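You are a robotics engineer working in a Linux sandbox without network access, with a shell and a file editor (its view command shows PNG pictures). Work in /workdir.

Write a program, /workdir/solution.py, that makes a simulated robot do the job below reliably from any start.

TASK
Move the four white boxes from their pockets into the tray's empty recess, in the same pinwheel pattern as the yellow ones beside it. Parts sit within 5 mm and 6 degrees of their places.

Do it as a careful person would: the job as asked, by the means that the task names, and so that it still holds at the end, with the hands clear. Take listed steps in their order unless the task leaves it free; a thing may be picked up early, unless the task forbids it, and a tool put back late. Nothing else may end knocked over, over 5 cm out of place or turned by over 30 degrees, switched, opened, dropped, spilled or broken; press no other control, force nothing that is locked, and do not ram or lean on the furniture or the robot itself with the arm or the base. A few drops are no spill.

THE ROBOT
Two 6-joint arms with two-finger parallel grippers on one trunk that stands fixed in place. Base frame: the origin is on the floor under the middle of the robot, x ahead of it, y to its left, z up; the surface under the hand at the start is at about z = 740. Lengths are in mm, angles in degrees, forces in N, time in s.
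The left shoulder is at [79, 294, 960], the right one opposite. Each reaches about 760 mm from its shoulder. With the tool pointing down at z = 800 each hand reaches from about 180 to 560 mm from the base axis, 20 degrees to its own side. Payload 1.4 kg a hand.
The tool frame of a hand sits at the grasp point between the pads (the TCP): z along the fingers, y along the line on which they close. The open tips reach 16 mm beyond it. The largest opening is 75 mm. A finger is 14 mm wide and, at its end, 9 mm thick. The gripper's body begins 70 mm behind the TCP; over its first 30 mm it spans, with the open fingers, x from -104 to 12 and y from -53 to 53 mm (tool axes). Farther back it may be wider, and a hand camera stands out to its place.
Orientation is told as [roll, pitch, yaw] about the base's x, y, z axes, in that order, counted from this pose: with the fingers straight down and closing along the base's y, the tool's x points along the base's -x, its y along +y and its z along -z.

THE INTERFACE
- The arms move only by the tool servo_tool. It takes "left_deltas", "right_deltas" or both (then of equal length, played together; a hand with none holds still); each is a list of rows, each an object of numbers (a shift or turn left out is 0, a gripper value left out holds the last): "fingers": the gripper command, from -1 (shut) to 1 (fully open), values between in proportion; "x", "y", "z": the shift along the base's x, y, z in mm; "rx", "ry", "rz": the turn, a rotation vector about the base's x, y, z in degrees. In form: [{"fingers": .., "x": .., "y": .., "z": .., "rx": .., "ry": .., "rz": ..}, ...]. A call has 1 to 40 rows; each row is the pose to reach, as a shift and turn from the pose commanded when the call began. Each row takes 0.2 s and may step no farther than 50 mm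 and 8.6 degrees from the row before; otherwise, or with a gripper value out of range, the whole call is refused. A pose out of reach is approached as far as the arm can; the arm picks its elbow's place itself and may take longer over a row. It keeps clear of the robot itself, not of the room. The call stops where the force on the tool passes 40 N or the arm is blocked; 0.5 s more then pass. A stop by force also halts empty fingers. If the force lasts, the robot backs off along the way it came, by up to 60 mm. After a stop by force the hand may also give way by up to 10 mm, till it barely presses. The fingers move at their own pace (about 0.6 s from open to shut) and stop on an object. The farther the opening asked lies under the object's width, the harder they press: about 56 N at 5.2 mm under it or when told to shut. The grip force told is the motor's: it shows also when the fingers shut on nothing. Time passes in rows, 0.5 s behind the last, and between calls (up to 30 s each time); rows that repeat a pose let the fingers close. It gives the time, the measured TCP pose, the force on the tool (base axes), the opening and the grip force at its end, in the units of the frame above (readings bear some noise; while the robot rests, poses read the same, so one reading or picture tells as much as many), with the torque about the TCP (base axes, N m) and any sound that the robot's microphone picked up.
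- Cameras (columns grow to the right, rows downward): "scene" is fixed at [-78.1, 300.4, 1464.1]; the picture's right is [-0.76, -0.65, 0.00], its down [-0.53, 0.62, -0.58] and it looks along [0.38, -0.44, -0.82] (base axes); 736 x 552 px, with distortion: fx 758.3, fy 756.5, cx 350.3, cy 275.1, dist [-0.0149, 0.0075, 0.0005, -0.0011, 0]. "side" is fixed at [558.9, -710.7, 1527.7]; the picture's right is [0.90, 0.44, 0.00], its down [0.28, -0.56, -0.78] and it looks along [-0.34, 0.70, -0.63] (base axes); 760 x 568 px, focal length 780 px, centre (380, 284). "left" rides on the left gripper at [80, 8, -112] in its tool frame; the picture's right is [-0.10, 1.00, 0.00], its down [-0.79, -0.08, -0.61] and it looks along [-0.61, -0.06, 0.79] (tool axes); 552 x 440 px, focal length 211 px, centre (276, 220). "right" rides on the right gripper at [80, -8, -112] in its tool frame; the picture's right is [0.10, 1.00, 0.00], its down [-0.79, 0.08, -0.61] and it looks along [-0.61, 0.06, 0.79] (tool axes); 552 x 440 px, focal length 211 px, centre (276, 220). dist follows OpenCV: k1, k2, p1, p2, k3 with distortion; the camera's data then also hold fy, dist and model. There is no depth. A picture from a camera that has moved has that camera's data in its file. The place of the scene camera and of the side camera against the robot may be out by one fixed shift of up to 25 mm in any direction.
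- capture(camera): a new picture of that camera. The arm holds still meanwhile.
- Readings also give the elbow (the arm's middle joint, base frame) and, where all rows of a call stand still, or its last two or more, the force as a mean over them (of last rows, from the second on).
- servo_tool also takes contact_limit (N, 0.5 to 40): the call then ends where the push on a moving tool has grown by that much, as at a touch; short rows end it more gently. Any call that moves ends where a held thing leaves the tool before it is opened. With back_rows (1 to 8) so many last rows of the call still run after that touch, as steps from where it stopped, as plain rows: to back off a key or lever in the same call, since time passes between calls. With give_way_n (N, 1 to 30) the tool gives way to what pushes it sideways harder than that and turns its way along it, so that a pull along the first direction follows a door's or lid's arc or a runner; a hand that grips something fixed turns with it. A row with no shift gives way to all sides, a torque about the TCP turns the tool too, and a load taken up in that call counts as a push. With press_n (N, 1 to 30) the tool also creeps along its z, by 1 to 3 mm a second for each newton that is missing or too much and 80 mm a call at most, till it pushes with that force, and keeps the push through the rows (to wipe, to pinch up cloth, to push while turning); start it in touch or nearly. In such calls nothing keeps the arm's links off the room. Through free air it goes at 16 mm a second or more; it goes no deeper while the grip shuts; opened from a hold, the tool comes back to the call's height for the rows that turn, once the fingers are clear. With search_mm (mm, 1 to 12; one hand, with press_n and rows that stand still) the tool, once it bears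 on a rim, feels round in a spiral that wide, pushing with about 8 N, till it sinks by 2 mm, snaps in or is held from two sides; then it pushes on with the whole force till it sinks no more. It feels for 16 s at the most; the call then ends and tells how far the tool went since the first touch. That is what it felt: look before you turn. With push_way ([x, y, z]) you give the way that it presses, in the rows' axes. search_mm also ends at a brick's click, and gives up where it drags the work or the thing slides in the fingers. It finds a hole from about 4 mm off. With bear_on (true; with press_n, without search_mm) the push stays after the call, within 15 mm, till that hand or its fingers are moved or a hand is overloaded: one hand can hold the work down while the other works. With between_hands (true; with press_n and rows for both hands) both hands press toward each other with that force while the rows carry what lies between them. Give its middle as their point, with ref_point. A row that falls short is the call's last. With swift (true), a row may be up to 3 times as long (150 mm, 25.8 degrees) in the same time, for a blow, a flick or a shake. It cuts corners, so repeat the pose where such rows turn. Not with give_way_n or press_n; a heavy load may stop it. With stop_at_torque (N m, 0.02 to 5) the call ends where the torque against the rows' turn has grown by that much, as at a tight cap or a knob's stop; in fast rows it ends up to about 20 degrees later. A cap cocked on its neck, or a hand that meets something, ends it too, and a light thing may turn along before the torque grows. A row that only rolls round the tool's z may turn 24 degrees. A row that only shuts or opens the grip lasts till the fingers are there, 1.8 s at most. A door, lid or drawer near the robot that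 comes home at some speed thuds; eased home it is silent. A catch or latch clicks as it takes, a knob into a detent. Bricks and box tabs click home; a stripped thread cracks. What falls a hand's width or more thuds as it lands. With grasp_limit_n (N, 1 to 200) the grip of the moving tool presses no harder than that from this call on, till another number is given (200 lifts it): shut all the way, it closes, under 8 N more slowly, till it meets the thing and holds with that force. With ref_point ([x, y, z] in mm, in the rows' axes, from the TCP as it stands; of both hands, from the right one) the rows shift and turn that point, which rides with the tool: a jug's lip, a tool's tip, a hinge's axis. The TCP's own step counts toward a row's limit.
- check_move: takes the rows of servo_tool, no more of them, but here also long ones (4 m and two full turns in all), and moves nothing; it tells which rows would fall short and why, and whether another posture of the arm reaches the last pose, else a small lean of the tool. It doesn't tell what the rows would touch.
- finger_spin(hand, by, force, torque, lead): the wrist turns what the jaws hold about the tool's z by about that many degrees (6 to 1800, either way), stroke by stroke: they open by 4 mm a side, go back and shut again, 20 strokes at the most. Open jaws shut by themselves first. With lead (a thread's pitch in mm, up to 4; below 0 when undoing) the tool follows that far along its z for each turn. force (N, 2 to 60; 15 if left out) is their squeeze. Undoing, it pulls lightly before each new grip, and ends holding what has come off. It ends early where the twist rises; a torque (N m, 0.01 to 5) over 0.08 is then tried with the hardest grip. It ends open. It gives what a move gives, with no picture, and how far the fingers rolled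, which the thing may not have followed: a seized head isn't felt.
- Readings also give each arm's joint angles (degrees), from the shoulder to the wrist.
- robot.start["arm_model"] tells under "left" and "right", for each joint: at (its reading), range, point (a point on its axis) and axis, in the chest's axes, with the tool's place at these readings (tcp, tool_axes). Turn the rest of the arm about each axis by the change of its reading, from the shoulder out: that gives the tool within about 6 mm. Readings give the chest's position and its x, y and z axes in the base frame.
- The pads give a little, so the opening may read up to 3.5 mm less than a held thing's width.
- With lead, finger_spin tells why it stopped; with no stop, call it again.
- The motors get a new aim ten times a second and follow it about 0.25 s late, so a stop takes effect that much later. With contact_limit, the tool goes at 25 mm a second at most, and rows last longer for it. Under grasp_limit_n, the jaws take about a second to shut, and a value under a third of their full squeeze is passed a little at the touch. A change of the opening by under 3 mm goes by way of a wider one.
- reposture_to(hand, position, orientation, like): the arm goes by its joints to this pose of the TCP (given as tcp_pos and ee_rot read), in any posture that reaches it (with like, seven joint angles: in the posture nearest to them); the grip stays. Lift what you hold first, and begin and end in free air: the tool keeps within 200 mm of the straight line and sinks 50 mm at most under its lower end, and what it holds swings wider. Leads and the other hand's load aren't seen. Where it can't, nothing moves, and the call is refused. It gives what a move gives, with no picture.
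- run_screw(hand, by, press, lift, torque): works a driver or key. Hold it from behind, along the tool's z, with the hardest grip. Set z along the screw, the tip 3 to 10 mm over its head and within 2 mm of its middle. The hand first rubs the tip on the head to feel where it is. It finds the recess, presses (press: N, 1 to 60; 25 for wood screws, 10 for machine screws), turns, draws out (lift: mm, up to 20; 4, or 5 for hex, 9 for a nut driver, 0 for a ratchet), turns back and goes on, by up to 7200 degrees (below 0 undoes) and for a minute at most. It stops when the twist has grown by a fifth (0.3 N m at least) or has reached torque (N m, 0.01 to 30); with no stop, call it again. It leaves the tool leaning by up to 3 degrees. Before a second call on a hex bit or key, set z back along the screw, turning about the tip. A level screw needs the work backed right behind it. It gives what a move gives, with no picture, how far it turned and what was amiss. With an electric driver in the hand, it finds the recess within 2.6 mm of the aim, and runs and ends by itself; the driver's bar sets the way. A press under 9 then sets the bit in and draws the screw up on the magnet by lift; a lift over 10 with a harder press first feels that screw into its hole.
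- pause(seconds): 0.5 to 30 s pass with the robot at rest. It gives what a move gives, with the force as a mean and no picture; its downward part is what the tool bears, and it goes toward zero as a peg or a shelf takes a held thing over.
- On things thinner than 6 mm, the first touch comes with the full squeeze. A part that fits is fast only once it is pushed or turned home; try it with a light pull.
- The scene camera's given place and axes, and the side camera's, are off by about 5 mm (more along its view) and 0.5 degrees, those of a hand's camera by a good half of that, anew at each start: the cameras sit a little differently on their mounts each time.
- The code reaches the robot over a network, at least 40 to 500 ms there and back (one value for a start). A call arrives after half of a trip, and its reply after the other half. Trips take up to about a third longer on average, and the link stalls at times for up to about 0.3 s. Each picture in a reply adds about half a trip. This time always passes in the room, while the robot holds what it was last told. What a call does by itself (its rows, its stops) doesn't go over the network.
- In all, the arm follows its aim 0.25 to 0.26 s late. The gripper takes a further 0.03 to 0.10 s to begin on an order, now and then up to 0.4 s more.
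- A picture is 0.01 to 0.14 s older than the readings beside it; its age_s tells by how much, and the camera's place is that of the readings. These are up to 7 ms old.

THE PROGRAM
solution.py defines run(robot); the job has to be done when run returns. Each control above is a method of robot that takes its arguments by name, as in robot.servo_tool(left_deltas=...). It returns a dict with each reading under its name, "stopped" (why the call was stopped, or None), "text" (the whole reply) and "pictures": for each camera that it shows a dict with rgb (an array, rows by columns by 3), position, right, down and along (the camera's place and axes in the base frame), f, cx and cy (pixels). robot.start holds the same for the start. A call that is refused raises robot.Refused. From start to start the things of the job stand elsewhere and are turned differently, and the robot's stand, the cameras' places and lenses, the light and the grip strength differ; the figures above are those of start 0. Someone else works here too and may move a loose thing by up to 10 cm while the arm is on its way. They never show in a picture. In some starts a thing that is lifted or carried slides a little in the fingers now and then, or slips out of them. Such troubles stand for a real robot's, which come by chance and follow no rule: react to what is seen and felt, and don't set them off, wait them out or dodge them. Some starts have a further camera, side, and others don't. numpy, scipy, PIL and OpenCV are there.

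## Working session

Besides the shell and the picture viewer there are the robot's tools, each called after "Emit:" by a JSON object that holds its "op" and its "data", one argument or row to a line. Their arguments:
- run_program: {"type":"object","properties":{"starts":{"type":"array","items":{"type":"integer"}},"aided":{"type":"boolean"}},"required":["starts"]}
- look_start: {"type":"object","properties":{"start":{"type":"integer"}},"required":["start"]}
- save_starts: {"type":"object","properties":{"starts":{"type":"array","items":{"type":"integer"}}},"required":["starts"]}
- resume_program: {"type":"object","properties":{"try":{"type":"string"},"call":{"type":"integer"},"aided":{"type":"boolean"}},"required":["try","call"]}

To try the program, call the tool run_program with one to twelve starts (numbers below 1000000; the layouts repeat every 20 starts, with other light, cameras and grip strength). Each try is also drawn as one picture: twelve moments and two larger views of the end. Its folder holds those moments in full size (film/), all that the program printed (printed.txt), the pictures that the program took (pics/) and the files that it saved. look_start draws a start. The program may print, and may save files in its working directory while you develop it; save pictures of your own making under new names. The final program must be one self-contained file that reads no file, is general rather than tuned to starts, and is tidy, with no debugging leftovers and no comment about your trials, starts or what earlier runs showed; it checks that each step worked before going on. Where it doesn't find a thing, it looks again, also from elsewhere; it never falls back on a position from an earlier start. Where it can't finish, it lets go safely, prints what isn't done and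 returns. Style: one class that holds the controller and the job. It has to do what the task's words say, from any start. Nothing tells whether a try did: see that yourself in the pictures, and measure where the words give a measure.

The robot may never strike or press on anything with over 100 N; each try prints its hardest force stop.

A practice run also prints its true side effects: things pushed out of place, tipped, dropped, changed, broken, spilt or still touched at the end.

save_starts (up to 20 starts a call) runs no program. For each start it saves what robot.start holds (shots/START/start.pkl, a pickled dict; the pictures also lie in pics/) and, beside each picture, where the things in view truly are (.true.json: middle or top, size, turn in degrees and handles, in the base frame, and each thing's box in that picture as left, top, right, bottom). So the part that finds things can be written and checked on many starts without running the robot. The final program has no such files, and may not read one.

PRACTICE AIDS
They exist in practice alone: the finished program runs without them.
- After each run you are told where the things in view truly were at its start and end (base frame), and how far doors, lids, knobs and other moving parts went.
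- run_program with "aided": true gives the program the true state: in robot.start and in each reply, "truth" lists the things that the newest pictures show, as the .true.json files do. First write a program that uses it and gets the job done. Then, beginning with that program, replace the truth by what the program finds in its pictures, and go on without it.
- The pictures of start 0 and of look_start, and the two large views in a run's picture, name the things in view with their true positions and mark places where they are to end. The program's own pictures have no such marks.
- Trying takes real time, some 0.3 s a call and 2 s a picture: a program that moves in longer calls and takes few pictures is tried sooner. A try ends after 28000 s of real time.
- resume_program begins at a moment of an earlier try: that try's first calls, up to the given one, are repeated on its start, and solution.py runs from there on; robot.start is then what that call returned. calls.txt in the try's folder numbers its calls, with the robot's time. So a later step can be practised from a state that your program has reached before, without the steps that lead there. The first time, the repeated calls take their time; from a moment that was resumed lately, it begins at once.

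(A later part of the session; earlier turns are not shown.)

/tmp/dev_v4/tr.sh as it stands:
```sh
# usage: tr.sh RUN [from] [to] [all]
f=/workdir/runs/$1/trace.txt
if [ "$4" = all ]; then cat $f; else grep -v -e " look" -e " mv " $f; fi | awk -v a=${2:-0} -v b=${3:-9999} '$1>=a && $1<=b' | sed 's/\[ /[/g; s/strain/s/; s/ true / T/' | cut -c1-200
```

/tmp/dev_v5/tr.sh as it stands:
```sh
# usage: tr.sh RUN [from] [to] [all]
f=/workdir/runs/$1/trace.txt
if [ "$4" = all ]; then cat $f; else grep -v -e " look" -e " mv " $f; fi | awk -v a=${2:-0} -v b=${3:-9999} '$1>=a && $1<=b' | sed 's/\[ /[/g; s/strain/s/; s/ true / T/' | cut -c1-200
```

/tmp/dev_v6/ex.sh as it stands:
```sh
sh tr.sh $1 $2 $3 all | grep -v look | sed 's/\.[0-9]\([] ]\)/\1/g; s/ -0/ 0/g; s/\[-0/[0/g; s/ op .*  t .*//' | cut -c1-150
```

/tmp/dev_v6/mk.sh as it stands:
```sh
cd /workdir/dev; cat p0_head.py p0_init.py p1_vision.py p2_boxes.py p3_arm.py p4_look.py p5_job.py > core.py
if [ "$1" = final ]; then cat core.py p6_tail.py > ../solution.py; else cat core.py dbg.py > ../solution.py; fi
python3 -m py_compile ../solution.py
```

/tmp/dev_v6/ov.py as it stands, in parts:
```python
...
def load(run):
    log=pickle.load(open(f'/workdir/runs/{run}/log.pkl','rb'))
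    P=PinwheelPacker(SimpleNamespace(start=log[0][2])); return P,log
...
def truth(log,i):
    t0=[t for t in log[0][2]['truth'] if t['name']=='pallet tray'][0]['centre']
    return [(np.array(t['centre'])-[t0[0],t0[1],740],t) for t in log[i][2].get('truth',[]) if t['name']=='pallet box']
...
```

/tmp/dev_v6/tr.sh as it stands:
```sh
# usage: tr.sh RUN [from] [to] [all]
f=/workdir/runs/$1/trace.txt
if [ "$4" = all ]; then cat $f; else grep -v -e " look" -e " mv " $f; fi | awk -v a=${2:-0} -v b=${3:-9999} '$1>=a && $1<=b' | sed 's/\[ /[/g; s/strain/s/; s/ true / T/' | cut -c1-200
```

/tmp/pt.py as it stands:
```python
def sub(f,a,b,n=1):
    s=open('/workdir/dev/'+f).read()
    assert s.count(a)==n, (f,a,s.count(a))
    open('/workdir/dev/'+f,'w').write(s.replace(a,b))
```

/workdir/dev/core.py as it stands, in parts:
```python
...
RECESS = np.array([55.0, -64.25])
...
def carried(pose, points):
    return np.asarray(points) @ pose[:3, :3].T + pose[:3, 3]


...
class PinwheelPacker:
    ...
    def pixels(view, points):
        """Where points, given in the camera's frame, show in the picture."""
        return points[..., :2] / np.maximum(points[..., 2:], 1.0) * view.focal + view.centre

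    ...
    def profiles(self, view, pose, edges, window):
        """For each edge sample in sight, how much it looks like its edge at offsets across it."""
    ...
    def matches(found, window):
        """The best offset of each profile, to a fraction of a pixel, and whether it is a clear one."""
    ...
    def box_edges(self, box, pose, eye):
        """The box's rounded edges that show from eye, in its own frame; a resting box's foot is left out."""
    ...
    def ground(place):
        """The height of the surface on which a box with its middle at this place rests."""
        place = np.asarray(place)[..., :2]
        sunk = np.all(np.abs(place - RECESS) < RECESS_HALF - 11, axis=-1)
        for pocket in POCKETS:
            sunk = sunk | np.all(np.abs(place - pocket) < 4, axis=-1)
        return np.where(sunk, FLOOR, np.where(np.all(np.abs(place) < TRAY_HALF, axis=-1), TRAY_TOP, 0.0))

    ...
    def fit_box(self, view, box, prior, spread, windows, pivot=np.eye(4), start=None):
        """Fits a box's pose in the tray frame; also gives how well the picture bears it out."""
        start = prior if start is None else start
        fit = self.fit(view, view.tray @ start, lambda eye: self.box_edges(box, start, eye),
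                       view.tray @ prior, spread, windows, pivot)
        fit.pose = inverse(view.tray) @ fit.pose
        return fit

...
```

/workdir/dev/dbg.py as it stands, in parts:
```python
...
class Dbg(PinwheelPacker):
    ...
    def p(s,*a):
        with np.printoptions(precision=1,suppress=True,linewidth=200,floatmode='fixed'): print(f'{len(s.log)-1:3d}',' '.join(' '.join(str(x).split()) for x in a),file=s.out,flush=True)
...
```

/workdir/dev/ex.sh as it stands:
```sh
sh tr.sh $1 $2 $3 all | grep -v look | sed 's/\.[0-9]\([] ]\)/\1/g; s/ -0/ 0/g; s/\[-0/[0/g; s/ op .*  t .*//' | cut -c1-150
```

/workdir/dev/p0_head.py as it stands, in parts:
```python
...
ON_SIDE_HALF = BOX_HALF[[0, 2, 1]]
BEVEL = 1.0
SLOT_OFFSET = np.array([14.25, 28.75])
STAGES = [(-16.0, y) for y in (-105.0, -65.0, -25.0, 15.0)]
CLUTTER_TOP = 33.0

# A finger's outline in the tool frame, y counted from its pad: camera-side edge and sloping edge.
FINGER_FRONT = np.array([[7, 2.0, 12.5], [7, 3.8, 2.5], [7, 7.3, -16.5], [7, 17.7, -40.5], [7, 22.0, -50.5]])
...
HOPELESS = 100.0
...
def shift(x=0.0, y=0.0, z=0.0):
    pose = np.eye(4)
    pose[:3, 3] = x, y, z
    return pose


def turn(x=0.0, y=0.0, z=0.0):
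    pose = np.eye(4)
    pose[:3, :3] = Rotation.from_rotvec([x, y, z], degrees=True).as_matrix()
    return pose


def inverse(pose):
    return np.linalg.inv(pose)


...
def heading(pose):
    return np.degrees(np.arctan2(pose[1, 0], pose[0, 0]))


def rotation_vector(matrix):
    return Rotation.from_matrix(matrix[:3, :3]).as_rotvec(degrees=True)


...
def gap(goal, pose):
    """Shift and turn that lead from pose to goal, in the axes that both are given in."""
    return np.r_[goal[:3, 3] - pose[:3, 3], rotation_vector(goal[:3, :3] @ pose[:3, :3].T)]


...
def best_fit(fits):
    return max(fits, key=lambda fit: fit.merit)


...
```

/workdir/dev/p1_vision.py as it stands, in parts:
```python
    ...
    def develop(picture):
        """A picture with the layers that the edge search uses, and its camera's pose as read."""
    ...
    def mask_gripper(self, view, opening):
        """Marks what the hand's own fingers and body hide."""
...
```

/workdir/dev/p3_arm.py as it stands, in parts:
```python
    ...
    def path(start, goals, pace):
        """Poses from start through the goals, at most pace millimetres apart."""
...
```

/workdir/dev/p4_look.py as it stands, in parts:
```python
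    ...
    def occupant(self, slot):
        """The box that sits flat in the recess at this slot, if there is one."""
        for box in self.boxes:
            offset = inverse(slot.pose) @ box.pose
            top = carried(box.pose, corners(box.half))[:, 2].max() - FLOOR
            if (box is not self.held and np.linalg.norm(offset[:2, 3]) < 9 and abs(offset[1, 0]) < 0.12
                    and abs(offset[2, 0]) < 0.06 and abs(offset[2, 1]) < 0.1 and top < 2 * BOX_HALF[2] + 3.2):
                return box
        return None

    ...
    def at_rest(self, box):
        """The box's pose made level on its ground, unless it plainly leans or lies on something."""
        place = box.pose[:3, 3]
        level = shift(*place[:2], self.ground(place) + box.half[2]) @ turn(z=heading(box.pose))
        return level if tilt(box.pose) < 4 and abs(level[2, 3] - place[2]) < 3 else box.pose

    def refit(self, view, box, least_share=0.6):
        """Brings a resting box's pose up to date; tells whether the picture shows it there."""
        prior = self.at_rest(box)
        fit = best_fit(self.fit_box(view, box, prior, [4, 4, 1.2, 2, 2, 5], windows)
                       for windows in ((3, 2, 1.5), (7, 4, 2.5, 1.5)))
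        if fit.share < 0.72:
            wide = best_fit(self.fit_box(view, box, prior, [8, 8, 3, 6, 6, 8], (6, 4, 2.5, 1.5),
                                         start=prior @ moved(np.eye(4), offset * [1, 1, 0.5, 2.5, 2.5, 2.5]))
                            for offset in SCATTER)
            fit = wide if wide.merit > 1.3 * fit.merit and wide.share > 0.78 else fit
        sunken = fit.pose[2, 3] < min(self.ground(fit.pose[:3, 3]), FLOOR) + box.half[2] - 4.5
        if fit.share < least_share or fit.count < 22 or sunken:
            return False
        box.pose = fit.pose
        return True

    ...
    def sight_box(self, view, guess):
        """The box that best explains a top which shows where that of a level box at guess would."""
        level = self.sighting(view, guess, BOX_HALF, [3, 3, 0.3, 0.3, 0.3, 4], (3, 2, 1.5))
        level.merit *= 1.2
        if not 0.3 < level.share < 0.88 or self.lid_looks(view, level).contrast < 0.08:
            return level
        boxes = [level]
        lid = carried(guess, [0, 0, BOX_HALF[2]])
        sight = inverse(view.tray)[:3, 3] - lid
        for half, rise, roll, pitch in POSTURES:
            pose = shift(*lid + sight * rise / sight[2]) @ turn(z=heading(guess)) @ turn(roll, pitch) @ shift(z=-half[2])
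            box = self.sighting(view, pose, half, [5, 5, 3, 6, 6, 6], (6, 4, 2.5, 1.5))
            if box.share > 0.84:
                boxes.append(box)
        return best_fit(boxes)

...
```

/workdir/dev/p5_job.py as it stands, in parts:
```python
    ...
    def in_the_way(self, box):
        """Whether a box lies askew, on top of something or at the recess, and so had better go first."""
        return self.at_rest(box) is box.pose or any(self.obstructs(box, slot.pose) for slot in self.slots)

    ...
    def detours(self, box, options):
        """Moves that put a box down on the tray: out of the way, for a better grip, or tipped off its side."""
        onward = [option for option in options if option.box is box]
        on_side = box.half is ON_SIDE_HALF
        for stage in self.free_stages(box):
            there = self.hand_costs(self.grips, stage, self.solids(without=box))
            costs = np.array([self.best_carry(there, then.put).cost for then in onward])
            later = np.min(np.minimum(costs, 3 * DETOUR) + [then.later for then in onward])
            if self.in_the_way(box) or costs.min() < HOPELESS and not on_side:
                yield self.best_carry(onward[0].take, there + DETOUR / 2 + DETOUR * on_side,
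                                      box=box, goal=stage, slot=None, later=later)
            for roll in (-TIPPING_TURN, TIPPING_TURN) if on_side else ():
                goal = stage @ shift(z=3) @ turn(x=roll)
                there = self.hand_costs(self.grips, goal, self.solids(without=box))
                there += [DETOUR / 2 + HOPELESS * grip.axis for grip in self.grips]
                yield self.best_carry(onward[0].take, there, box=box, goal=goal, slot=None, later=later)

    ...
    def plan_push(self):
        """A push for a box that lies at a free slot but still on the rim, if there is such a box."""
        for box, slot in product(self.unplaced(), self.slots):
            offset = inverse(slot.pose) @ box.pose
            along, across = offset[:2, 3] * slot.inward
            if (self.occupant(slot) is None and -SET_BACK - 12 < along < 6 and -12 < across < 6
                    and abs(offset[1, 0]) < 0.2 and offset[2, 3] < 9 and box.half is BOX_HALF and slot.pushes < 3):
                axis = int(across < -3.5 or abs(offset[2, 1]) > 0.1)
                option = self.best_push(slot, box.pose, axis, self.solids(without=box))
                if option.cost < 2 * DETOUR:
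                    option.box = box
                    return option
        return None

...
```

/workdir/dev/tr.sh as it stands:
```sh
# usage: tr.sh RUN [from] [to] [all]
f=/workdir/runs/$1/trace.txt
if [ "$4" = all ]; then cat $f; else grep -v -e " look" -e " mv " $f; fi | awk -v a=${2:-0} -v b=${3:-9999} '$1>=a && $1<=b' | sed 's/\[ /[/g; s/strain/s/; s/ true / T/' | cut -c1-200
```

```bash
cd /workdir/dev; export OMP_NUM_THREADS=1 OPENBLAS_NUM_THREADS=1; cat > t27.py <<'E'
"""resting-box refit variants"""
from ov import *
st,cases=pickle.load(open('/tmp/cases.pkl','rb')); P=PinwheelPacker(SimpleNamespace(start=st))
def setup(c):
    D=c['D']; P.hand=D['hand']; P.tray=D['base']; v=P.develop(c['pic']); v.tray=D['tray']; v.mount=D['mount']; P.mask_gripper(v,D['opening'])
    P.boxes=[SimpleNamespace(pose=p,half=h) for p,h,_ in D['boxes']]; P.held=([b for b,x in zip(P.boxes,D['boxes']) if x[2]] or [None])[0]
    return v
def A(v,box):
    prior=P.at_rest(box)
    return best_fit(P.fit_box(v,box,prior,[4,4,1.2,2,2,5],w) for w in ((3,2,1.5),(7,4,2.5,1.5)))
def B(v,box,sz=3,sr=5):
    prior=P.at_rest(box); s=inverse(v.tray)[:3,3]-prior[:3,3]; s/=np.linalg.norm(s)
    fits=[P.fit_box(v,box,prior,[4,4,sz,sr,sr,5],(7,4,2.5,1.5))]+[P.fit_box(v,box,prior,[4,4,sz,sr,sr,5],(3,2,1.5),start=shift(*s*d)@prior) for d in (0,-5,5)]
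    return best_fit(fits)
def C(v,box):
    prior=P.at_rest(box); s=inverse(v.tray)[:3,3]-prior[:3,3]; s/=np.linalg.norm(s)
    fits=[P.fit_box(v,box,prior,[4,4,4,6,6,5],(7,4,2.5,1.5))]+[P.fit_box(v,box,prior,[4,4,4,6,6,5],(3,2,1.5),start=prior@o) for o in (np.eye(4),shift(z=2.3)@turn(x=9),shift(z=2.3)@turn(x=-9))]+[P.fit_box(v,box,prior,[4,4,4,6,6,5],(3,2,1.5),start=shift(*s*d)@prior) for d in (-5,5)]
    return best_fit(fits)
if __name__=='__main__':
    out=[]
    for c in cases:
        v=setup(c)
        for k,w,yaw,tl,held,pose in c['items']:
            if held: continue
            row=dict(run=c['run'],i=c['i'],w=w,tl=tl,tool=inverse(v.mount@v.tray)[:3,3])
            for n,f in (('A',A),('B',B),('C',C)):
                r=f(v,P.boxes[k]); row[n]=np.r_[r.pose[:3,3]-w,rotation_vector(turn(z=-heading(r.pose))@r.pose)[:2],r.share,r.count]
            out.append(row)
    pickle.dump(out,open('/tmp/out27.pkl','wb'))
E
cat p0_head.py p0_init.py p1_vision.py p2_boxes.py p3_arm.py p4_look.py p5_job.py > core.py; time python3 t27.py
cat > t28.py <<'E'
import pickle,numpy as np
np.set_printoptions(precision=1,suppress=True,linewidth=200)
out=pickle.load(open('/tmp/out27.pkl','rb'))
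for name,sel in (('table',lambda r:r['w'][2]<13),('pocket',lambda r:r['w'][0]<-60 and r['w'][2]>16 and r['tl']<2),('seated survey',lambda r:r['w'][0]>15 and r['w'][2]<19 and r['tl']<2 and r['tool'][2]>100),('seated near',lambda r:r['w'][0]>15 and r['w'][2]<19 and r['tl']<2 and r['tool'][2]<100)):
    R=[r for r in out if sel(r)]; print(name,len(R))
    for n in [k for k in R[0] if len(k)==1 and k.isupper()]:
        a=np.array([r[n] for r in R]); print(' ',n,'z',np.percentile(a[:,2],[1,5,50,95,99]),'|roll|',np.percentile(abs(a[:,3]),[50,95,99,100]),'|pitch|',np.percentile(abs(a[:,4]),[50,95,99,100]),'share',np.percentile(a[:,5]*100,[5,50]))
for r in out:
    if r['tl']>=6.5 or (r['run']=='021_start167' and r['i']<18): print(r['run'],r['i'],r['w'],r['tl'],r['tool'][2].round(),*[f"{n} {r[n][:5]} {r[n][5]:.2f} {r[n][6]:.0f}" for n in r if len(n)==1 and n.isupper()])
E
python3 t28.py
```

```text
table 100
  A z [-0.6 -0.4  0.7  1.9  2.2] |roll| [0.8 2.7 3.  3. ] |pitch| [0.4 1.  1.2 1.7] share [76.1 95.2]
  B z [-1.  -0.7  1.1  3.4  3.6] |roll| [1.  3.1 3.9 4. ] |pitch| [0.5 1.7 2.7 3.7] share [78.6 97.6]
  C z [-1.  -0.8  1.2  3.7  8.1] |roll| [1.  2.3 3.  3.5] |pitch| [0.5 1.8 2.7 4.2] share [86.5 97.6]
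pocket 94
  A z [-1.3 -0.8  0.4  1.2  1.4] |roll| [1.2 2.1 2.5 2.5] |pitch| [0.4 1.2 1.3 1.5] share [83.8 95. ]
  B z [-1.3 -0.9  0.5  1.3  1.9] |roll| [1.3 2.6 2.8 3. ] |pitch| [0.5 1.4 1.7 1.7] share [83.8 94.1]
  C z [-1.3 -1.   0.5  1.4  1.8] |roll| [1.3 2.6 3.1 3.1] |pitch| [0.5 1.4 1.6 1.7] share [84.1 94.2]
seated survey 131
  A z [-0.7 -0.5  0.1  0.6  0.9] |roll| [0.8 2.1 2.6 2.9] |pitch| [0.2 1.3 2.2 2.5] share [88.4 98.3]
  B z [-2.1 -1.6 -0.2  2.7  3. ] |roll| [1.2 3.  3.4 3.7] |pitch| [0.8 3.  4.1 5.4] share [89.7 97.6]
  C z [-2.3 -1.9 -0.3  3.   3.7] |roll| [1.2 3.2 3.6 3.8] |pitch| [0.9 3.  3.4 5.9] share [89.4 98.4]
seated near 26
  A z [-0.4 -0.3  0.3  0.8  1.4] |roll| [0.7 2.4 2.8 2.9] |pitch| [0.3 1.1 1.3 1.4] share [79.  97.3]
  B z [-0.7 -0.6  0.4  1.3  1.9] |roll| [0.8 3.3 4.2 4.4] |pitch| [0.6 2.4 2.9 3.1] share [82.9 95.5]
  C z [-1.3 -0.7  0.4  1.4  3.4] |roll| [1.  3.3 4.3 4.6] |pitch| [0.7 2.2 2.9 3.1] share [81.8 95. ]
018_start14 151 [-74.  51.  22.] 8 64.0 A [ 0.6  5.5 -4.3  3.  -1.1] 0.74 59 B [-0.1  1.3 -0.1  5.3 -3.7] 1.00 80 C [-0.1  1.2 -0.   5.5 -3.8] 0.96 77
018_start14 153 [-74.  51.  22.] 8 58.0 A [-0.4  4.5 -3.6  5.1 -0.7] 0.62 50 B [-0.2  1.8 -0.5  8.2 -3.8] 1.00 81 C [-0.2  1.7 -0.6  5.5 -3.5] 0.99 83
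018_start14 160 [-74.  52.  22.] 8 39.0 A [ 0.3  0.9  0.2  8.  -4.1] 0.98 54 B [ 0.4  0.9  0.3  7.9 -4. ] 1.00 55 C [ 0.4  0.8  0.3  7.9 -3.9] 0.98 54
019_start147 238 [ 23. -68.  20.] 8 76.0 A [ 1.9  0.1  0.   6.  -0.1] 0.90 76 B [ 1.4  0.2  0.4  6.1 -0.1] 0.92 77 C [ 1.2  0.2  0.5  6.1 -0.1] 0.93 78
019_start147 240 [ 23. -68.  20.] 8 62.0 A [ 2.6  0.1 -0.1  6.3  0. ] 0.92 77 B [0.1 0.4 1.3 6.9 0.7] 0.95 80 C [0.  0.4 1.3 6.9 0.8] 0.96 81
019_start147 241 [ 23. -68.  20.] 8 62.0 A [ 2.7  0.1 -0.   6.3 -0. ] 0.90 76 B [1.1 0.3 0.8 6.7 0.4] 0.92 77 C [0.4 0.3 1.2 6.8 0.6] 0.93 78
019_start147 245 [ 23. -68.  21.] 8 36.0 A [ 2.7  1.6 -0.6  6.3  1.2] 0.92 45 B [ 2.7  1.5 -0.5  5.7  2.2] 0.96 47 C [ 2.7  1.5 -0.5  5.7  2.4] 0.98 48
020_start150 86 [ 56. -33.  21.] 7 76.0 A [ 0.6  0.3 -0.3  7.1  0.4] 0.96 76 B [ 0.6  0.5 -0.5  7.4  0.4] 0.96 76 C [ 0.6  0.9 -0.9  2.   0.9] 0.95 78
020_start150 91 [ 56. -33.  21.] 7 58.0 A [ 0.6  0.8 -0.5  7.6  1.3] 0.95 73 B [ 0.6  1.  -0.7  7.7  1.8] 0.97 77 C [ 0.6  1.1 -0.9  7.9  1.7] 0.95 80
020_start150 93 [ 56. -33.  21.] 7 42.0 A [ 0.6  0.6 -0.4  7.6  1.8] 0.97 75 B [ 0.5  0.6 -0.4  7.5  1.9] 0.97 76 C [ 0.5  0.6 -0.4  7.5  1.9] 0.97 76
021_start167 8 [-120. -203.   11.] 0 50.0 A [ 0.4 -1.   2.5 -0.6 -0.3] 0.83 70 B [ 0.  -2.1  3.8 -0.  -0.7] 0.99 83 C [ 0.  -2.1  3.9  0.  -0.6] 0.99 83
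021_start167 13 [-120. -203.   11.] 0 27.0 A [ 2.2  0.3  0.7 -1.2 -0.6] 0.77 65 B [ 0.1 -2.   3.6  0.3 -0.5] 1.00 84 C [ 0.1 -2.   3.6  0.3 -0.6] 1.00 84
021_start167 15 [-120. -203.   11.] 0 28.0 A [ 2.7  0.8 -0.1 -1.5 -0.6] 0.80 67 B [ 0.2 -1.9  3.5  0.3 -0.5] 1.00 84 C [ 0.2 -1.9  3.5  0.2 -0.5] 1.00 84
021_start167 17 [-119. -204.   11.] 0 28.0 A [ 0.8  1.8  0.3 -1.4 -0.5] 0.84 49 B [ 0.5 -1.   2.9 -0.1 -1.4] 1.00 57 C [ 0.5 -1.1  2.9 -0.1 -1.4] 1.00 57
021_start167 35 [ 23. -79.  20.] 8 62.0 A [ 2.8  0.5 -1.8  3.6  0.1] 0.82 66 B [ 0.9 -0.2  0.5  6.1 -0.6] 0.97 78 C [ 0.9 -0.2  0.6  8.2 -0.4] 0.99 83
021_start167 39 [ 23. -79.  20.] 8 112.0 A [ 1.2 -0.6 -1.5  2.5  0.4] 0.94 75 B [ 0.5 -0.7 -0.4  5.8  0.8] 1.00 84 C [ 0.4 -0.7 -0.3  6.   0.7] 1.00 84
021_start167 117 [ 23. -80.  20.] 8 113.0 A [ 1.6 -0.5 -2.1  2.8  0.2] 0.99 70 B [ 1.1 -0.5 -1.8  5.4  0.7] 1.00 84 C [ 1.1 -0.5 -1.8  5.6  0.8] 1.00 84
021_start167 162 [ 23. -80.  20.] 8 115.0 A [ 1.5 -0.4 -2.6  2.3  0.4] 0.95 59 B [ 0.8 -0.3 -1.9  5.6  0.5] 0.96 75 C [ 0.8 -0.3 -2.   5.6  0.6] 0.96 74
021_start167 207 [ 26. -80.  20.] 7 63.0 A [-1.1  2.1 -2.   0.4  0.1] 0.70 30 B [ 1.2  1.5 -0.7  3.9 -0.3] 0.82 69 C [ 1.2  1.8 -1.2  6.  -0.7] 0.94 63
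real	3m56.481s
user	3m54.961s
sys	0m1.097s
```

```bash
cd /workdir/dev; export OMP_NUM_THREADS=1 OPENBLAS_NUM_THREADS=1; cat > t29.py <<'E'
"""per-edge residuals of level boxes (level fit, free in the plane)"""
from t27 import *
import core
rows=[]
for c in cases:
    its=[it for it in c['items'] if not it[4] and it[3]<1 and it[1][2]>16]
    if not its: continue
    v=setup(c)
    for k,w,yaw,tl,held,pose in its:
        box=P.boxes[k]; pr=shift(*pose[:2,3],round(P.ground(w)+11,1))@turn(z=heading(pose))
        if abs(pr[2,3]-w[2])>1.5: continue
        r=P.fit_box(v,box,pr,[4,4,.05,.05,.05,5],(3,2,1.5))
        T=v.tray@r.pose; eye=inverse(T)[:3,3]; E=P.box_edges(box,r.pose,eye); f=P.profiles(v,T,E,2.5)
        if f is None: continue
        off,cl=P.matches(f,2.5); dist=np.linalg.norm(eye); e=f.edges
        ax=int(abs(eye[1])>abs(eye[0])); s=np.sign(eye[ax]); top=(e[:,2]>9)&(abs(e[:,5])<.5)
        def m(sel): 
            sel=sel&cl&top
            if sel.sum()<4: return np.nan
            # outward from the top's middle, in mm across the line of sight
            mid=P.pixels(v,carried(T,[0,0,11.])); sg=np.sign(((f.spot[sel]-mid)*f.across[sel]).sum(1))
            return np.median(off[sel]*sg)*dist/v.focal
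        along=abs(e[:,3+ax])>.5
        rows.append([ax,dist,np.degrees(np.arccos(eye[2]/dist)),m(~along&(e[:,ax]*s>0)),m(~along&(e[:,ax]*s<0)),m(along&(e[:,1-ax]>0)),m(along&(e[:,1-ax]<0)),*(r.pose[:3,3]-w)[:2],w[0]>0])
a=np.array(rows)
for ax in (0,1):
  for rec in (0,1):
    for lo,hi in ((0,150),(150,190),(190,400)):
        b=a[(a[:,0]==ax)&(a[:,1]>lo)&(a[:,1]<=hi)&(a[:,-1]==rec)]
        if len(b)>3: print('seen along','xy'[ax],'recess' if rec else 'pocket',lo,len(b),'angle',b[:,2].mean().round(),'depthwise sum',np.nanmedian(b[:,3]+b[:,4]).round(2),np.nanstd(b[:,3]+b[:,4]).round(2),'sidewise sum',np.nanmedian(b[:,5]+b[:,6]).round(2),np.nanstd(b[:,5]+b[:,6]).round(2),'pos err',b[:,7:9].mean(0))
E
python3 t29.py; grep -m3 -A12 '"pallet box"' ../shots/200/pics/000_left.true.json | tr -d ' \n' | cut -c1-400
```

```text
seen along x pocket 0 6 angle 52.0 depthwise sum 0.34 0.29 sidewise sum 0.04 0.21 pos err [1.21 0.2 ]
seen along x pocket 150 20 angle 46.0 depthwise sum 0.72 0.44 sidewise sum -0.06 0.33 pos err [0.88 0.17]
seen along x recess 150 11 angle 44.0 depthwise sum 0.18 0.43 sidewise sum -0.21 0.29 pos err [-0.11 -0.08]
seen along x recess 190 46 angle 34.0 depthwise sum 0.85 0.57 sidewise sum -0.01 0.41 pos err [ 0.88 -0.47]
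seen along y pocket 0 10 angle 53.0 depthwise sum 0.31 0.38 sidewise sum 0.33 0.79 pos err [-0.56 -0.44]
seen along y pocket 150 85 angle 46.0 depthwise sum 0.62 0.36 sidewise sum 0.41 0.57 pos err [-0.07  0.37]
seen along y recess 150 23 angle 41.0 depthwise sum 0.64 0.3 sidewise sum 0.43 0.4 pos err [0.57 0.25]
seen along y recess 190 84 angle 33.0 depthwise sum 0.57 0.32 sidewise sum 0.1 0.49 pos err [ 0.59 -0.31]
{"time_s":0.0,"things":[{"name":"palletbox","centre":[305.0,162.0,758.0],"size":[28.0,56.0,22.0],"yaw":-90.0,"tilt":0,"foot_top_z":[747.0,769.0],"box":[258,115,277,152]},{"name":"palletbox","centre":[305.0,110.0,758.0],"size":[28.0,56.0,22.0],"yaw":-90.0,"tilt":0,"foot_top_z":[747.0,769.0],"box":[226,116,249,154]},{"name":"palletbox","centre":[305.0,58.0,758.0],"size":[28.0,56.0,22.0],"yaw":-90.0,
```

```bash
cd /workdir/dev; export OMP_NUM_THREADS=1 OPENBLAS_NUM_THREADS=1; cat > t30.py <<'E'
from t27 import *
import core
sel=[(c,[it for it in c['items'] if not it[4] and it[1][0]>15 and (it[3]>=6.5 or it[3]<1 and it[1][2]<19)]) for c in cases if inverse(c['D']['mount']@c['D']['tray'])[2,3]>100]
sel=[(c,setup(c),its) for c,its in sel if its]
def ev(name,f):
    rows=[]
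    for c,v,its in sel:
        D=c['D']; P.tray=D['base']; P.boxes=[SimpleNamespace(pose=p,half=h) for p,h,_ in D['boxes']]; P.held=None
        for k,w,yaw,tl,held,pose in its:
            r=f(v,P.boxes[k]); d=w[:2]-RECESS; slot=(0 if d[0]<0 else 2) if abs(d[0])>abs(d[1]) else (1 if d[1]>0 else 3)
            rows.append([slot,tl,*np.degrees(r.pose[:2,2]),*(r.pose[:3,3]-w),r.share*100])
    a=np.array(rows); print(name)
    for s in range(4):
        b=a[(a[:,0]==s)&(a[:,1]<1)]; print('  ','BADC'[s],len(b),'normal xy',b[:,2:4].mean(0),b[:,2:4].std(0),'pos',b[:,4:7].mean(0),b[:,4:7].std(0),'share',b[:,7].mean().round(),'wedged',a[(a[:,0]==s)&(a[:,1]>1)][:,2:4].ravel())
if __name__=='__main__':
  for bev in (1.0,0.3,2.0):
    core.BEVEL=bev
    ev(f'bevel {bev}',lambda v,b:P.fit_box(v,b,P.at_rest(b),[4,4,1.2,6,6,5],(4,3,2,1.5)))
E
time python3 t30.py
```

```text
bevel 1.0
   B 43 normal xy [-1.64 -0.97] [0.62 0.92] pos [ 0.81 -0.14 -0.02] [0.7  0.96 0.39] share 95.0 wedged [5.87 1.06 5.49 0.39 5.46 0.62]
   A 14 normal xy [-1.9   0.15] [1.22 1.13] pos [ 1.55 -0.21 -0.18] [1.83 0.52 0.84] share 91.0 wedged []
   D 42 normal xy [-2.43 -0.01] [0.58 0.53] pos [ 1.16 -0.2   0.1 ] [0.43 0.35 0.19] share 97.0 wedged []
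   C 32 normal xy [-0.83 -0.36] [0.74 0.94] pos [ 1.27 -0.5  -0.09] [0.5  0.35 0.21] share 100.0 wedged []
bevel 0.3
   B 43 normal xy [-0.33 -0.63] [0.77 1.12] pos [ 0.62 -0.16 -0.24] [0.69 0.8  0.39] share 93.0 wedged [ 6.87  0.75  6.53 -0.16  7.04 -0.21]
   A 14 normal xy [-1.78  1.04] [1.22 1.01] pos [ 1.59 -0.42 -0.28] [1.52 0.53 0.82] share 91.0 wedged []
   D 42 normal xy [-1.46  0.05] [0.64 0.56] pos [ 0.93 -0.3  -0.03] [0.43 0.36 0.2 ] share 96.0 wedged []
   C 32 normal xy [-0.75 -0.93] [0.57 1.07] pos [ 1.03 -0.34 -0.23] [0.47 0.37 0.19] share 100.0 wedged []
bevel 2.0
   B 43 normal xy [-3.55 -0.81] [0.65 0.96] pos [ 1.03 -0.2   0.34] [0.72 1.09 0.39] share 95.0 wedged [2.29 0.05 3.28 0.56 2.69 0.7 ]
   A 14 normal xy [-1.74 -0.59] [1.13 1.37] pos [ 1.47  0.04 -0.09] [1.89 0.54 0.85] share 88.0 wedged []
   D 42 normal xy [-3.85 -0.14] [0.63 0.6 ] pos [ 1.46 -0.05  0.31] [0.44 0.36 0.21] share 98.0 wedged []
   C 32 normal xy [-0.89  0.22] [1.22 0.85] pos [ 1.62 -0.69  0.1 ] [0.53 0.33 0.24] share 100.0 wedged []
real	0m19.213s
user	0m17.780s
sys	0m1.388s
```

```bash
cd /workdir/dev; export OMP_NUM_THREADS=1 OPENBLAS_NUM_THREADS=1; cat > /tmp/patch9.py <<'E'
import sys,re; sys.path.insert(0,'/tmp')
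from pt import sub
sub('p4_look.py','''        fit = best_fit(self.fit_box(view, box, prior, [4, 4, 1.2, 2, 2, 5], windows)
                       for windows in ((3, 2, 1.5), (7, 4, 2.5, 1.5)))
''','''        fit = best_fit(self.fit_box(view, box, prior, [4, 4, 1.2, 6, 2, 5], windows)
                       for windows in ((3, 2, 1.5), (7, 4, 2.5, 1.5)))
        if fit.share < 0.9:
            sight = inverse(view.tray)[:3, 3] - fit.pose[:3, 3]
            other = best_fit(self.fit_box(view, box, prior, [4, 4, 3, 6, 3, 5], (3, 2, 1.5),
                                          start=shift(*sight * nearer / np.linalg.norm(sight)) @ fit.pose)
                             for nearer in (-5, 0, 5))
            fit = other if other.merit > 1.2 * fit.merit and other.share > 0.85 else fit
''')
sub('p4_look.py','abs(offset[2, 1]) < 0.1 and','abs(offset[2, 1]) < WEDGED and')
sub('p5_job.py','abs(offset[2, 1]) > 0.1)','abs(offset[2, 1]) > WEDGED)')
sub('p0_head.py','BEVEL = 1.0','BEVEL = 0.6')
sub('p0_head.py','(-105.0, -65.0, -25.0, 15.0)','(-80.0, -48.0, -16.0, 16.0)')
sub('p0_head.py','CLUTTER_TOP = 33.0','''CLUTTER_TOP = 33.0
# A box in the recess whose roll has a sine above this rests with one side on the rim.
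WEDGED = 0.072''')
sub('p4_look.py','''            if box.share > 0.84:
''','''            box.merit *= 0.92 if roll or pitch else 1.0
            if box.share > 0.84:
''')
sub('p5_job.py','''            if self.in_the_way(box) or costs.min() < HOPELESS and not on_side:
''','''            elsewhere = np.linalg.norm(gap(stage, box.pose)[:2]) > 25
            if self.in_the_way(box) or (elsewhere if on_side else costs.min() < HOPELESS):
''')
E
python3 /tmp/patch9.py; sh mk.sh; cat > t31.py <<'E'
from t27 import *
out=[]
for c in cases:
    v=setup(c)
    for k,w,yaw,tl,held,pose in c['items']:
        if held: continue
        b=P.boxes[k]; keep=b.pose; ok=P.refit(v,b); p=b.pose; b.pose=keep
        out.append(dict(run=c['run'],i=c['i'],w=w,tl=tl,tool=inverse(v.mount@v.tray)[:3,3],N=np.r_[p[:3,3]-w,rotation_vector(turn(z=-heading(p))@p)[:2],ok,0]))
pickle.dump(out,open('/tmp/out27.pkl','wb'))
print('missed',[(r['run'],r['i']) for r in out if not r['N'][5]])
E
time python3 t31.py; python3 t28.py
```

```text
missed [('018_start126', 228), ('021_start167', 151)]
table 100
  N z [-0.8 -0.7  0.4  2.1  2.7] |roll| [1.  3.2 3.4 3.7] |pitch| [0.3 0.9 1.1 2.4] share [100. 100.]
pocket 94
  N z [-1.4 -1.1  0.2  0.8  1.1] |roll| [1.1 2.4 2.6 2.7] |pitch| [0.4 1.1 1.4 1.4] share [100. 100.]
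seated survey 131
  N z [-1.  -0.8 -0.   0.4  0.7] |roll| [1.2 2.5 3.3 3.5] |pitch| [0.2 1.1 2.6 2.8] share [100. 100.]
seated near 26
  N z [-0.6 -0.6  0.1  0.5  1.3] |roll| [1.  3.2 3.4 3.5] |pitch| [0.2 0.9 1.2 1.2] share [100. 100.]
018_start14 151 [-74.  51.  22.] 8 64.0 N [-0.1  1.4 -0.4  5.7 -3.2] 1.00 0
018_start14 153 [-74.  51.  22.] 8 58.0 N [-0.2  2.1 -1.   8.4 -3.4] 1.00 0
018_start14 160 [-74.  52.  22.] 8 39.0 N [ 0.3  1.  -0.1  8.2 -4.1] 1.00 0
019_start147 238 [ 23. -68.  20.] 8 76.0 N [ 2.1  0.1 -0.2  6.1 -0.1] 1.00 0
019_start147 240 [ 23. -68.  20.] 8 62.0 N [2.1 0.2 0.1 6.6 0.1] 1.00 0
019_start147 241 [ 23. -68.  20.] 8 62.0 N [ 2.8  0.1 -0.2  6.4 -0.1] 1.00 0
019_start147 245 [ 23. -68.  21.] 8 36.0 N [ 2.9  1.5 -0.8  6.1  1.2] 1.00 0
020_start150 86 [ 56. -33.  21.] 7 76.0 N [ 0.6  0.3 -0.5  6.6  0.4] 1.00 0
020_start150 91 [ 56. -33.  21.] 7 58.0 N [ 0.6  0.8 -0.8  7.   1.3] 1.00 0
020_start150 93 [ 56. -33.  21.] 7 42.0 N [ 0.6  0.7 -0.7  7.1  1.8] 1.00 0
021_start167 8 [-120. -203.   11.] 0 50.0 N [ 0.5 -1.   2.2 -0.2 -0.5] 1.00 0
021_start167 13 [-120. -203.   11.] 0 27.0 N [ 0.4 -1.3  2.7  0.4 -0.6] 1.00 0
021_start167 15 [-120. -203.   11.] 0 28.0 N [ 0.5 -1.2  2.5  0.2 -0.7] 1.00 0
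021_start167 17 [-119. -204.   11.] 0 28.0 N [ 0.6 -1.   2.6  0.3 -0.8] 1.00 0
021_start167 35 [ 23. -79.  20.] 8 62.0 N [ 1.5 -0.1 -0.6  6.9 -0.7] 1.00 0
021_start167 39 [ 23. -79.  20.] 8 112.0 N [ 0.6 -0.6 -1.2  6.5  0.3] 1.00 0
021_start167 117 [ 23. -80.  20.] 8 113.0 N [ 1.1 -0.4 -2.2  6.1  0.1] 1.00 0
021_start167 162 [ 23. -80.  20.] 8 115.0 N [ 0.7 -0.1 -2.1  6.4  0. ] 1.00 0
021_start167 207 [ 26. -80.  20.] 7 63.0 N [ 1.3  2.3 -1.8  5.5 -0.7] 1.00 0
real	1m1.230s
user	1m0.448s
sys	0m0.674s
```

```bash
cd /workdir/dev; sed -i 's/return level if tilt(box.pose) < 4 and/return level if tilt(box.pose) < 4.5 and/' p4_look.py; python3 - <<'E'
import glob,re,numpy as np
rows=[]
for f in sorted(glob.glob('/workdir/runs/01[7-9]*/trace.txt')+glob.glob('/workdir/runs/02*/trace.txt')):
    for l in open(f):
        m=re.match(r'\s*(\d+) held \[([^\]]*)\] ([\d.]+) (\d+) .*true \[([^\]]*)\] (\S+) (\d+)',l)
        if m:
            p=np.array(m[2].split(),float); t=np.array(m[5].split(),float); tl=int(m[7]); tl=min(tl,180-tl)
            e=np.linalg.norm(p[:3]-t)
            rows.append((f.split('/')[3],int(m[1]),float(m[3]),int(m[4]),round(e,1),tl,round(np.hypot(*p[3:5]))))
a=np.array([r[2:] for r in rows]); good=a[:,2]<4.5
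print(good.sum(),np.percentile(a[good,0],[0,0.5,1,2,5,20,50]))
for r in rows:
    if r[2]<0.6 or r[4]>=4.5: print(r)
E
```

```text
1251 [0.26  0.605 0.675 0.73  0.78  0.86  0.93 ]
('017_start107', 18, 0.74, 61, np.float64(6.3), 4, 5)
('017_start107', 32, 0.84, 47, np.float64(5.1), 1, 2)
('017_start107', 34, 0.88, 49, np.float64(4.7), 2, 1)
('018_start123', 103, 0.97, 39, np.float64(4.5), 1, 1)
('018_start123', 117, 1.0, 15, np.float64(4.5), 0, 1)
('018_start126', 104, 0.83, 29, np.float64(6.4), 2, 33)
('018_start126', 177, 0.96, 22, np.float64(6.4), 2, 30)
('018_start126', 282, 1.0, 26, np.float64(4.9), 1, 1)
('018_start126', 286, 1.0, 20, np.float64(5.0), 1, 1)
('019_start141', 186, 0.63, 53, np.float64(12.2), 1, 1)
('019_start146', 113, 0.8, 8, np.float64(7.7), 1, 0)
('019_start146', 143, 0.85, 44, np.float64(6.0), 4, 16)
('019_start146', 180, 0.67, 41, np.float64(7.5), 4, 0)
('019_start147', 116, 1.0, 38, np.float64(4.6), 1, 13)
('020_start155', 65, 0.78, 57, np.float64(5.1), 44, 48)
('020_start155', 135, 0.71, 22, np.float64(10.4), 0, 1)
('021_start166', 81, 0.43, 33, np.float64(3.6), 0, 0)
('021_start166', 83, 0.45, 34, np.float64(3.4), 1, 0)
('021_start166', 85, 0.56, 22, np.float64(2.9), 1, 0)
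('021_start166', 87, 0.26, 10, np.float64(3.5), 1, 0)
('021_start166', 142, 0.59, 50, np.float64(7.0), 4, 1)
('021_start166', 144, 0.64, 54, np.float64(6.7), 3, 1)
('021_start166', 146, 0.59, 38, np.float64(1.7), 3, 1)
('021_start166', 221, 0.58, 33, np.float64(16.0), 32, 2)
('021_start166', 223, 0.66, 37, np.float64(15.9), 34, 1)
('021_start166', 225, 0.44, 22, np.float64(16.1), 34, 0)
('021_start166', 227, 0.46, 26, np.float64(15.0), 32, 2)
('021_start166', 229, 0.57, 35, np.float64(16.2), 33, 1)
('021_start166', 231, 0.44, 28, np.float64(15.9), 34, 1)
('021_start166', 233, 0.47, 27, np.float64(15.8), 33, 1)
('021_start166', 235, 0.51, 32, np.float64(15.9), 34, 1)
('021_start166', 237, 0.42, 21, np.float64(16.5), 34, 0)
('021_start166', 239, 0.42, 21, np.float64(16.1), 34, 1)
('021_start166', 241, 0.46, 23, np.float64(16.3), 34, 1)
('021_start166', 243, 0.46, 28, np.float64(16.3), 34, 1)
('021_start166', 245, 0.43, 26, np.float64(15.8), 34, 1)
('021_start166', 250, 0.54, 31, np.float64(15.8), 37, 4)
('021_start166', 252, 0.59, 38, np.float64(15.9), 34, 1)
('021_start166', 254, 0.52, 34, np.float64(16.0), 33, 2)
('021_start166', 287, 0.44, 15, np.float64(2.9), 89, 1)
('021_start167', 20, 0.8, 66, np.float64(4.9), 4, 4)
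('021_start167', 22, 0.81, 65, np.float64(5.6), 3, 1)
('021_start167', 24, 0.72, 60, np.float64(5.5), 2, 0)
('021_start167', 26, 0.85, 47, np.float64(6.3), 2, 0)
('021_start167', 28, 0.84, 46, np.float64(6.6), 2, 2)
('021_start167', 31, 0.87, 47, np.float64(6.2), 2, 2)
```

```bash
cd /workdir/dev; export OMP_NUM_THREADS=1 OPENBLAS_NUM_THREADS=1; sh ex.sh 019_start141 178 191 | cut -c1-150; sh ex.sh 020_start155 125 140 | cut -c1-150; sh ex.sh 019_start146 170 186 | cut -c1-150;  sh ex.sh 021_start166 138 150 | cut -c1-150
```

```text
178 box [-114 -190 11 3 0 -26] 0.79 66 T[-116 -191 11] 63 0
179 box [-114 -190 11 3 0 -26] 0.80 67 T[-116 -191 11] 63 0
180 mv r 5 [2 0 -20 0 0 0] -> [-113 -191 28 0 -10 63] F [0 0 0]
181 box [-114 -190 11 2 0 -26] 0.75 63 T[-116 -191 11] 63 0
182 mv r 3 [0 0 0 0 0 0] -> [-114 -191 28 0 -9 63] F [0 0 1]
183 box [-116 -189 11 2 0 -26] 0.86 48 T[-118 -191 11] 63 0
184 mv r 5 [0 0 20 0 0 0] -> [-117 -193 45 0 -9 63] F [0 0 -1]
184 PLACE
185 mv r 15 [140 161 28 -2 0 26] -> [25 -30 78 1 -9 89] F [0 0 0]
186 held [23 -26 50 1 0 -1] 0.63 53 [0 0 -4 -1 0 0] s [0 0 0] T[26 -34 60] 88 1
186 INJECT drop 1 2
187 mv r 9 [-3 -3 -3 -1 0 1] -> [22 -30 66 0 -8 90] F [0 0 0]
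187 SETBACK the box slipped out of the fingers
187 RECOVER
187 LET_GO
188 mv r 3 [0 0 0 0 0 0] -> [21 -30 66 0 -8 90] F [0 0 0]
189 mv r 2 [0 0 5 0 0 0] -> [20 -31 66 0 -8 90] F [0 -1 0]
189 SURVEY
190 mv r 17 [35 -33 43 -7 6 -90] -> [57 -60 117 -5 0 1] F [1 0 1]
191 mv r 3 [0 0 0 0 0 0] -> [56 -61 115 -5 0 1] F [0 1 0]
125 held [44 -40 23 0 0 0] 0.84 47 [0 0 0 0 0 0] s [5 0 1] T[43 -40 25] -91 2
126 mv l 2 [3 0 0 0 0 0] -> [40 -39 39 0 -18 0] F [-1 0 0]
127 held [44 -40 23 0 1 0] 0.91 51 [0 0 0 0 0 0] s [8 0 2] T[43 -40 24] -91 2
128 mv l 3 [0 0 -8 0 -1 0] -> [39 -38 34 0 -19 0] F [-1 0 2]
129 held [44 -38 18 0 0 0] 0.82 27 [0 0 0 0 0 0] s [8 0 0] T[43 -38 19] -90 1
130 mv l 2 [-4 0 0 0 0 0] -> [39 -39 34 0 -19 0] F [0 0 1]
131 mv l 3 [0 7 0 0 0 0] -> [39 -37 33 0 -19 0] F [-2 0 1]
132 held [43 -37 17 0 0 0] 0.84 26 [0 0 0 0 0 0] s [0 5 0] T[43 -38 19] -91 0
133 mv l 2 [0 -1 0 0 0 0] -> [39 -38 33 0 -20 0] F [-1 -1 1]
134 mv l 2 [0 5 0 0 0 0] -> [39 -34 33 0 -19 0] F [-3 -1 1]
135 held [43 -34 8 0 0 0] 0.71 22 [0 0 -9 0 0 0] s [0 2 0] T[43 -34 19] -91 0
135 RELEASE
136 mv l 3 [0 0 0 0 0 0] -> [41 -30 33 0 -19 0] F [0 0 0]
137 mv l 7 [0 0 34 0 0 0] -> [41 -29 63 0 -19 0] F [-1 0 0]
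138 box [47 -36 14 -2 -3 0] 0.95 62 T[43 -34 18] -91 0
138 SURVEY
139 mv l 6 [13 -35 46 0 0 0] -> [57 -61 114 0 -20 0] F [0 0 1]
140 mv l 3 [0 0 0 0 0 0] -> [57 -61 114 0 -20 0] F [0 0 0]
170 mv r 3 [0 0 0 0 0 0] -> [-11 18 36 0 -39 19] F [0 0 1]
171 box [0 21 21 1 0 -70] 0.88 44 T[-3 21 22] -162 0
172 mv r 5 [0 0 20 0 0 0] -> [-12 16 52 0 -39 19] F [0 0 -1]
172 PLACE
173 mv r 14 [32 -59 20 0 0 71] -> [23 -40 81 0 -39 90] F [-1 0 0]
174 held [24 -30 64 -2 1 0] 0.79 55 [0 0 0 -1 0 0] s [0 0 0] T[24 -35 65] -91 3
175 mv r 5 [-4 -2 -17 2 -1 0] -> [19 -43 58 0 -39 90] F [2 1 -1]
176 held [18 -33 42 0 0 0] 0.81 57 [0 0 0 0 0 0] s [0 0 4] T[18 -38 43] -91 1
177 mv r 4 [1 0 -14 0 0 0] -> [20 -42 47 0 -39 90] F [0 0 0]
178 held [20 -31 33 0 0 0] 0.84 46 [0 0 0 0 0 0] s [0 0 0] T[21 -36 34] -91 1
178 INJECT drop 1 2
179 mv r 9 [-1 0 -5 -1 0 0] -> [22 -44 45 0 -38 90] F [0 0 0]
180 held [23 -34 29 0 0 0] 0.67 41 [0 0 0 0 0 0] s [-2 1 -2] T[23 -35 22] -92 4
181 mv r 3 [-3 -6 0 0 0 0] -> [21 -48 45 -1 -38 90] F [0 0 0]
182 held [22 -36 21 0 0 0] 0.66 41 [0 0 -8 0 0 0] s [-4 -3 -3] T[21 -36 22] -91 3
183 mv r 2 [-2 -5 0 0 0 0] -> [21 -48 45 0 -39 90] F [0 0 0]
184 held [21 -37 21 0 0 0] 0.69 41 [0 0 -8 0 0 0] s [-6 -6 -3] T[20 -37 22] -91 4
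184 RELEASE
185 mv r 2 [4 4 0 0 0 0] -> [20 -47 45 0 -39 90] F [0 0 0]
186 mv r 3 [0 0 0 0 0 0] -> [20 -48 45 0 -38 90] F [0 0 0]
138 mv r 3 [0 0 0 0 0 0] -> [-71 49 35 0 -40 90] F [0 0 1]
139 box [-72 53 18 1 0 0] 0.90 45 T[-73 52 19] -90 0
140 mv r 5 [0 0 20 0 0 0] -> [-75 44 42 1 -39 89] F [0 0 0]
140 PLACE
141 mv r 12 [96 -83 31 0 0 0] -> [21 -33 80 0 -39 90] F [3 0 0]
142 held [17 -27 64 0 0 0] 0.59 50 [0 0 0 0 0 0] s [0 0 0] T[17 -29 58] -90 4
143 mv r 4 [1 -4 -16 0 0 0] -> [23 -37 66 0 -39 90] F [0 0 0]
144 held [20 -31 51 0 0 0] 0.64 54 [0 0 0 0 0 0] s [-1 0 -2] T[20 -32 45] -90 3
145 mv r 5 [-1 -1 -23 0 0 0] -> [22 -37 45 0 -39 90] F [0 1 0]
146 held [21 -32 22 0 0 0] 0.59 38 [0 0 -6 0 0 0] s [-2 0 -4] T[20 -34 23] -90 3
147 mv r 3 [-1 -8 0 0 0 0] -> [22 -41 44 0 -39 90] F [1 1 0]
148 held [21 -36 21 0 0 0] 0.64 41 [0 0 -7 0 0 0] s [-3 -4 -3] T[20 -38 22] -90 3
149 mv r 2 [-1 -4 0 0 0 0] -> [21 -42 44 0 -39 90] F [-3 0 0]
150 held [19 -36 22 0 0 0] 0.70 45 [0 0 -7 0 0 0] s [-3 -7 -3] T[18 -38 23] -90 3
150 RELEASE
```

```bash
cd /workdir/dev; export OMP_NUM_THREADS=1 OPENBLAS_NUM_THREADS=1; cat > t32.py <<'E'
"""held box: does a search along the line of sight help?"""
from t27 import *
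extra=[]
for run,ii in (('019_start141',[186]),('021_start167',[20,22,24]),('017_start107',[18,20,22]),('021_start166',[81,83,142,144,221,223])):
    _,log=load(run)
    for i in ii:
        r=log[i][2]
        if 'dbg' not in r: continue
        D=r['dbg']; pose=r['fits'][-1][0][0]; w,t=min(truth(log,i),key=lambda w:np.linalg.norm(w[0]-pose[:3,3]))
        extra.append(dict(run=run,i=i,pic=r['pictures'][D['hand']],D=D,items=[(0,w,t['yaw'],t['tilt'],True,pose)],x=1))
    del log
res=[]
for c in cases+extra:
    its=[it for it in c['items'] if it[4] and it[1][2]>38]
    if not its: continue
    v=setup(c); box=P.held; k,w,yaw,tl,_,pose=its[0]
    tool=inverse(v.mount@v.tray); prior=tool@c['D']['anchor']
    across = np.cross(tool[:3, 1], [0, 0, 1]); frame = shift(*prior[:3, 3])
    frame[:3, :3] = Rotation.from_matrix(np.c_[across, tool[:3, 1], np.cross(across, tool[:3, 1])]).as_matrix(); pivot = inverse(prior) @ frame
    fit = best_fit(P.fit_box(v, box, prior, [0.8, 1, 6, 0.4, 1.2, 0.4], (3, 2, 1.5), pivot, start) for start in [pose, *(shift(z=-drop) @ prior for drop in (0, 4, 8))])
    s=inverse(v.tray)[:3,3]-fit.pose[:3,3]; s/=np.linalg.norm(s)
    o=best_fit(P.fit_box(v, box, prior, [5, 1.5, 6, 0.4, 2, 0.4], (3, 2, 1.5), pivot, shift(*s*d)@fit.pose) for d in (-10,-5,0,5,10))
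    e=[np.linalg.norm(f.pose[:3,3]-w) for f in (fit,o)]; res.append([*e,o.merit/max(fit.merit,1),fit.share,o.share])
    if 'x' in c or o.merit>1.2*fit.merit: print(c['run'],c['i'],f'{fit.share:.2f} {fit.count} e{e[0]:.1f} -> {o.share:.2f} {o.count} e{e[1]:.1f}  ratio {o.merit/max(fit.merit,1):.2f}')
a=np.array(res); print(len(a),np.percentile(a[:,:2],[50,90,99],axis=0))
E
time python3 t32.py
```

```text
017_start108 99 0.87 67 e2.4 -> 0.97 75 e1.8  ratio 1.25
017_start11 70 0.72 54 e1.6 -> 0.80 60 e4.2  ratio 1.23
017_start11 123 0.68 41 e0.6 -> 0.79 48 e0.5  ratio 1.35
018_start126 209 0.71 42 e0.8 -> 0.95 56 e2.3  ratio 1.78
018_start16 58 0.78 43 e1.7 -> 0.98 53 e2.1  ratio 1.55
018_start19 24 0.84 62 e3.6 -> 0.92 69 e6.0  ratio 1.22
019_start146 18 0.66 59 e2.5 -> 0.74 68 e5.0  ratio 1.29
019_start147 104 0.85 70 e2.4 -> 0.98 81 e2.4  ratio 1.32
019_start147 106 0.85 69 e2.7 -> 0.99 81 e1.3  ratio 1.36
020_start143 107 0.74 49 e2.1 -> 0.89 59 e1.4  ratio 1.45
021_start167 20 0.85 70 e4.9 -> 0.98 79 e3.3  ratio 1.29
019_start141 186 0.65 54 e10.9 -> 0.89 73 e2.4  ratio 1.85
021_start167 20 0.85 70 e4.9 -> 0.98 79 e3.3  ratio 1.29
021_start167 22 0.72 59 e5.6 -> 0.91 74 e1.6  ratio 1.59
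017_start107 18 0.68 57 e6.4 -> 0.83 69 e2.7  ratio 1.48
017_start107 20 0.93 77 e4.4 -> 0.95 78 e1.0  ratio 1.04
017_start107 22 0.96 80 e3.3 -> 0.96 80 e0.6  ratio 1.00
021_start166 81 0.83 45 e1.9 -> 0.83 45 e1.9  ratio 1.00
021_start166 83 0.85 46 e1.6 -> 0.94 51 e2.7  ratio 1.23
021_start166 142 0.51 43 e1.8 -> 0.61 51 e1.3  ratio 1.42
021_start166 144 0.51 42 e1.7 -> 0.57 48 e1.1  ratio 1.29
021_start166 221 0.46 22 e13.2 -> 0.48 22 e13.2  ratio 1.04
64 [[ 1.73  2.11]
 [ 4.29  4.24]
 [11.78  8.68]]
real	0m21.968s
user	0m20.079s
sys	0m1.510s
```

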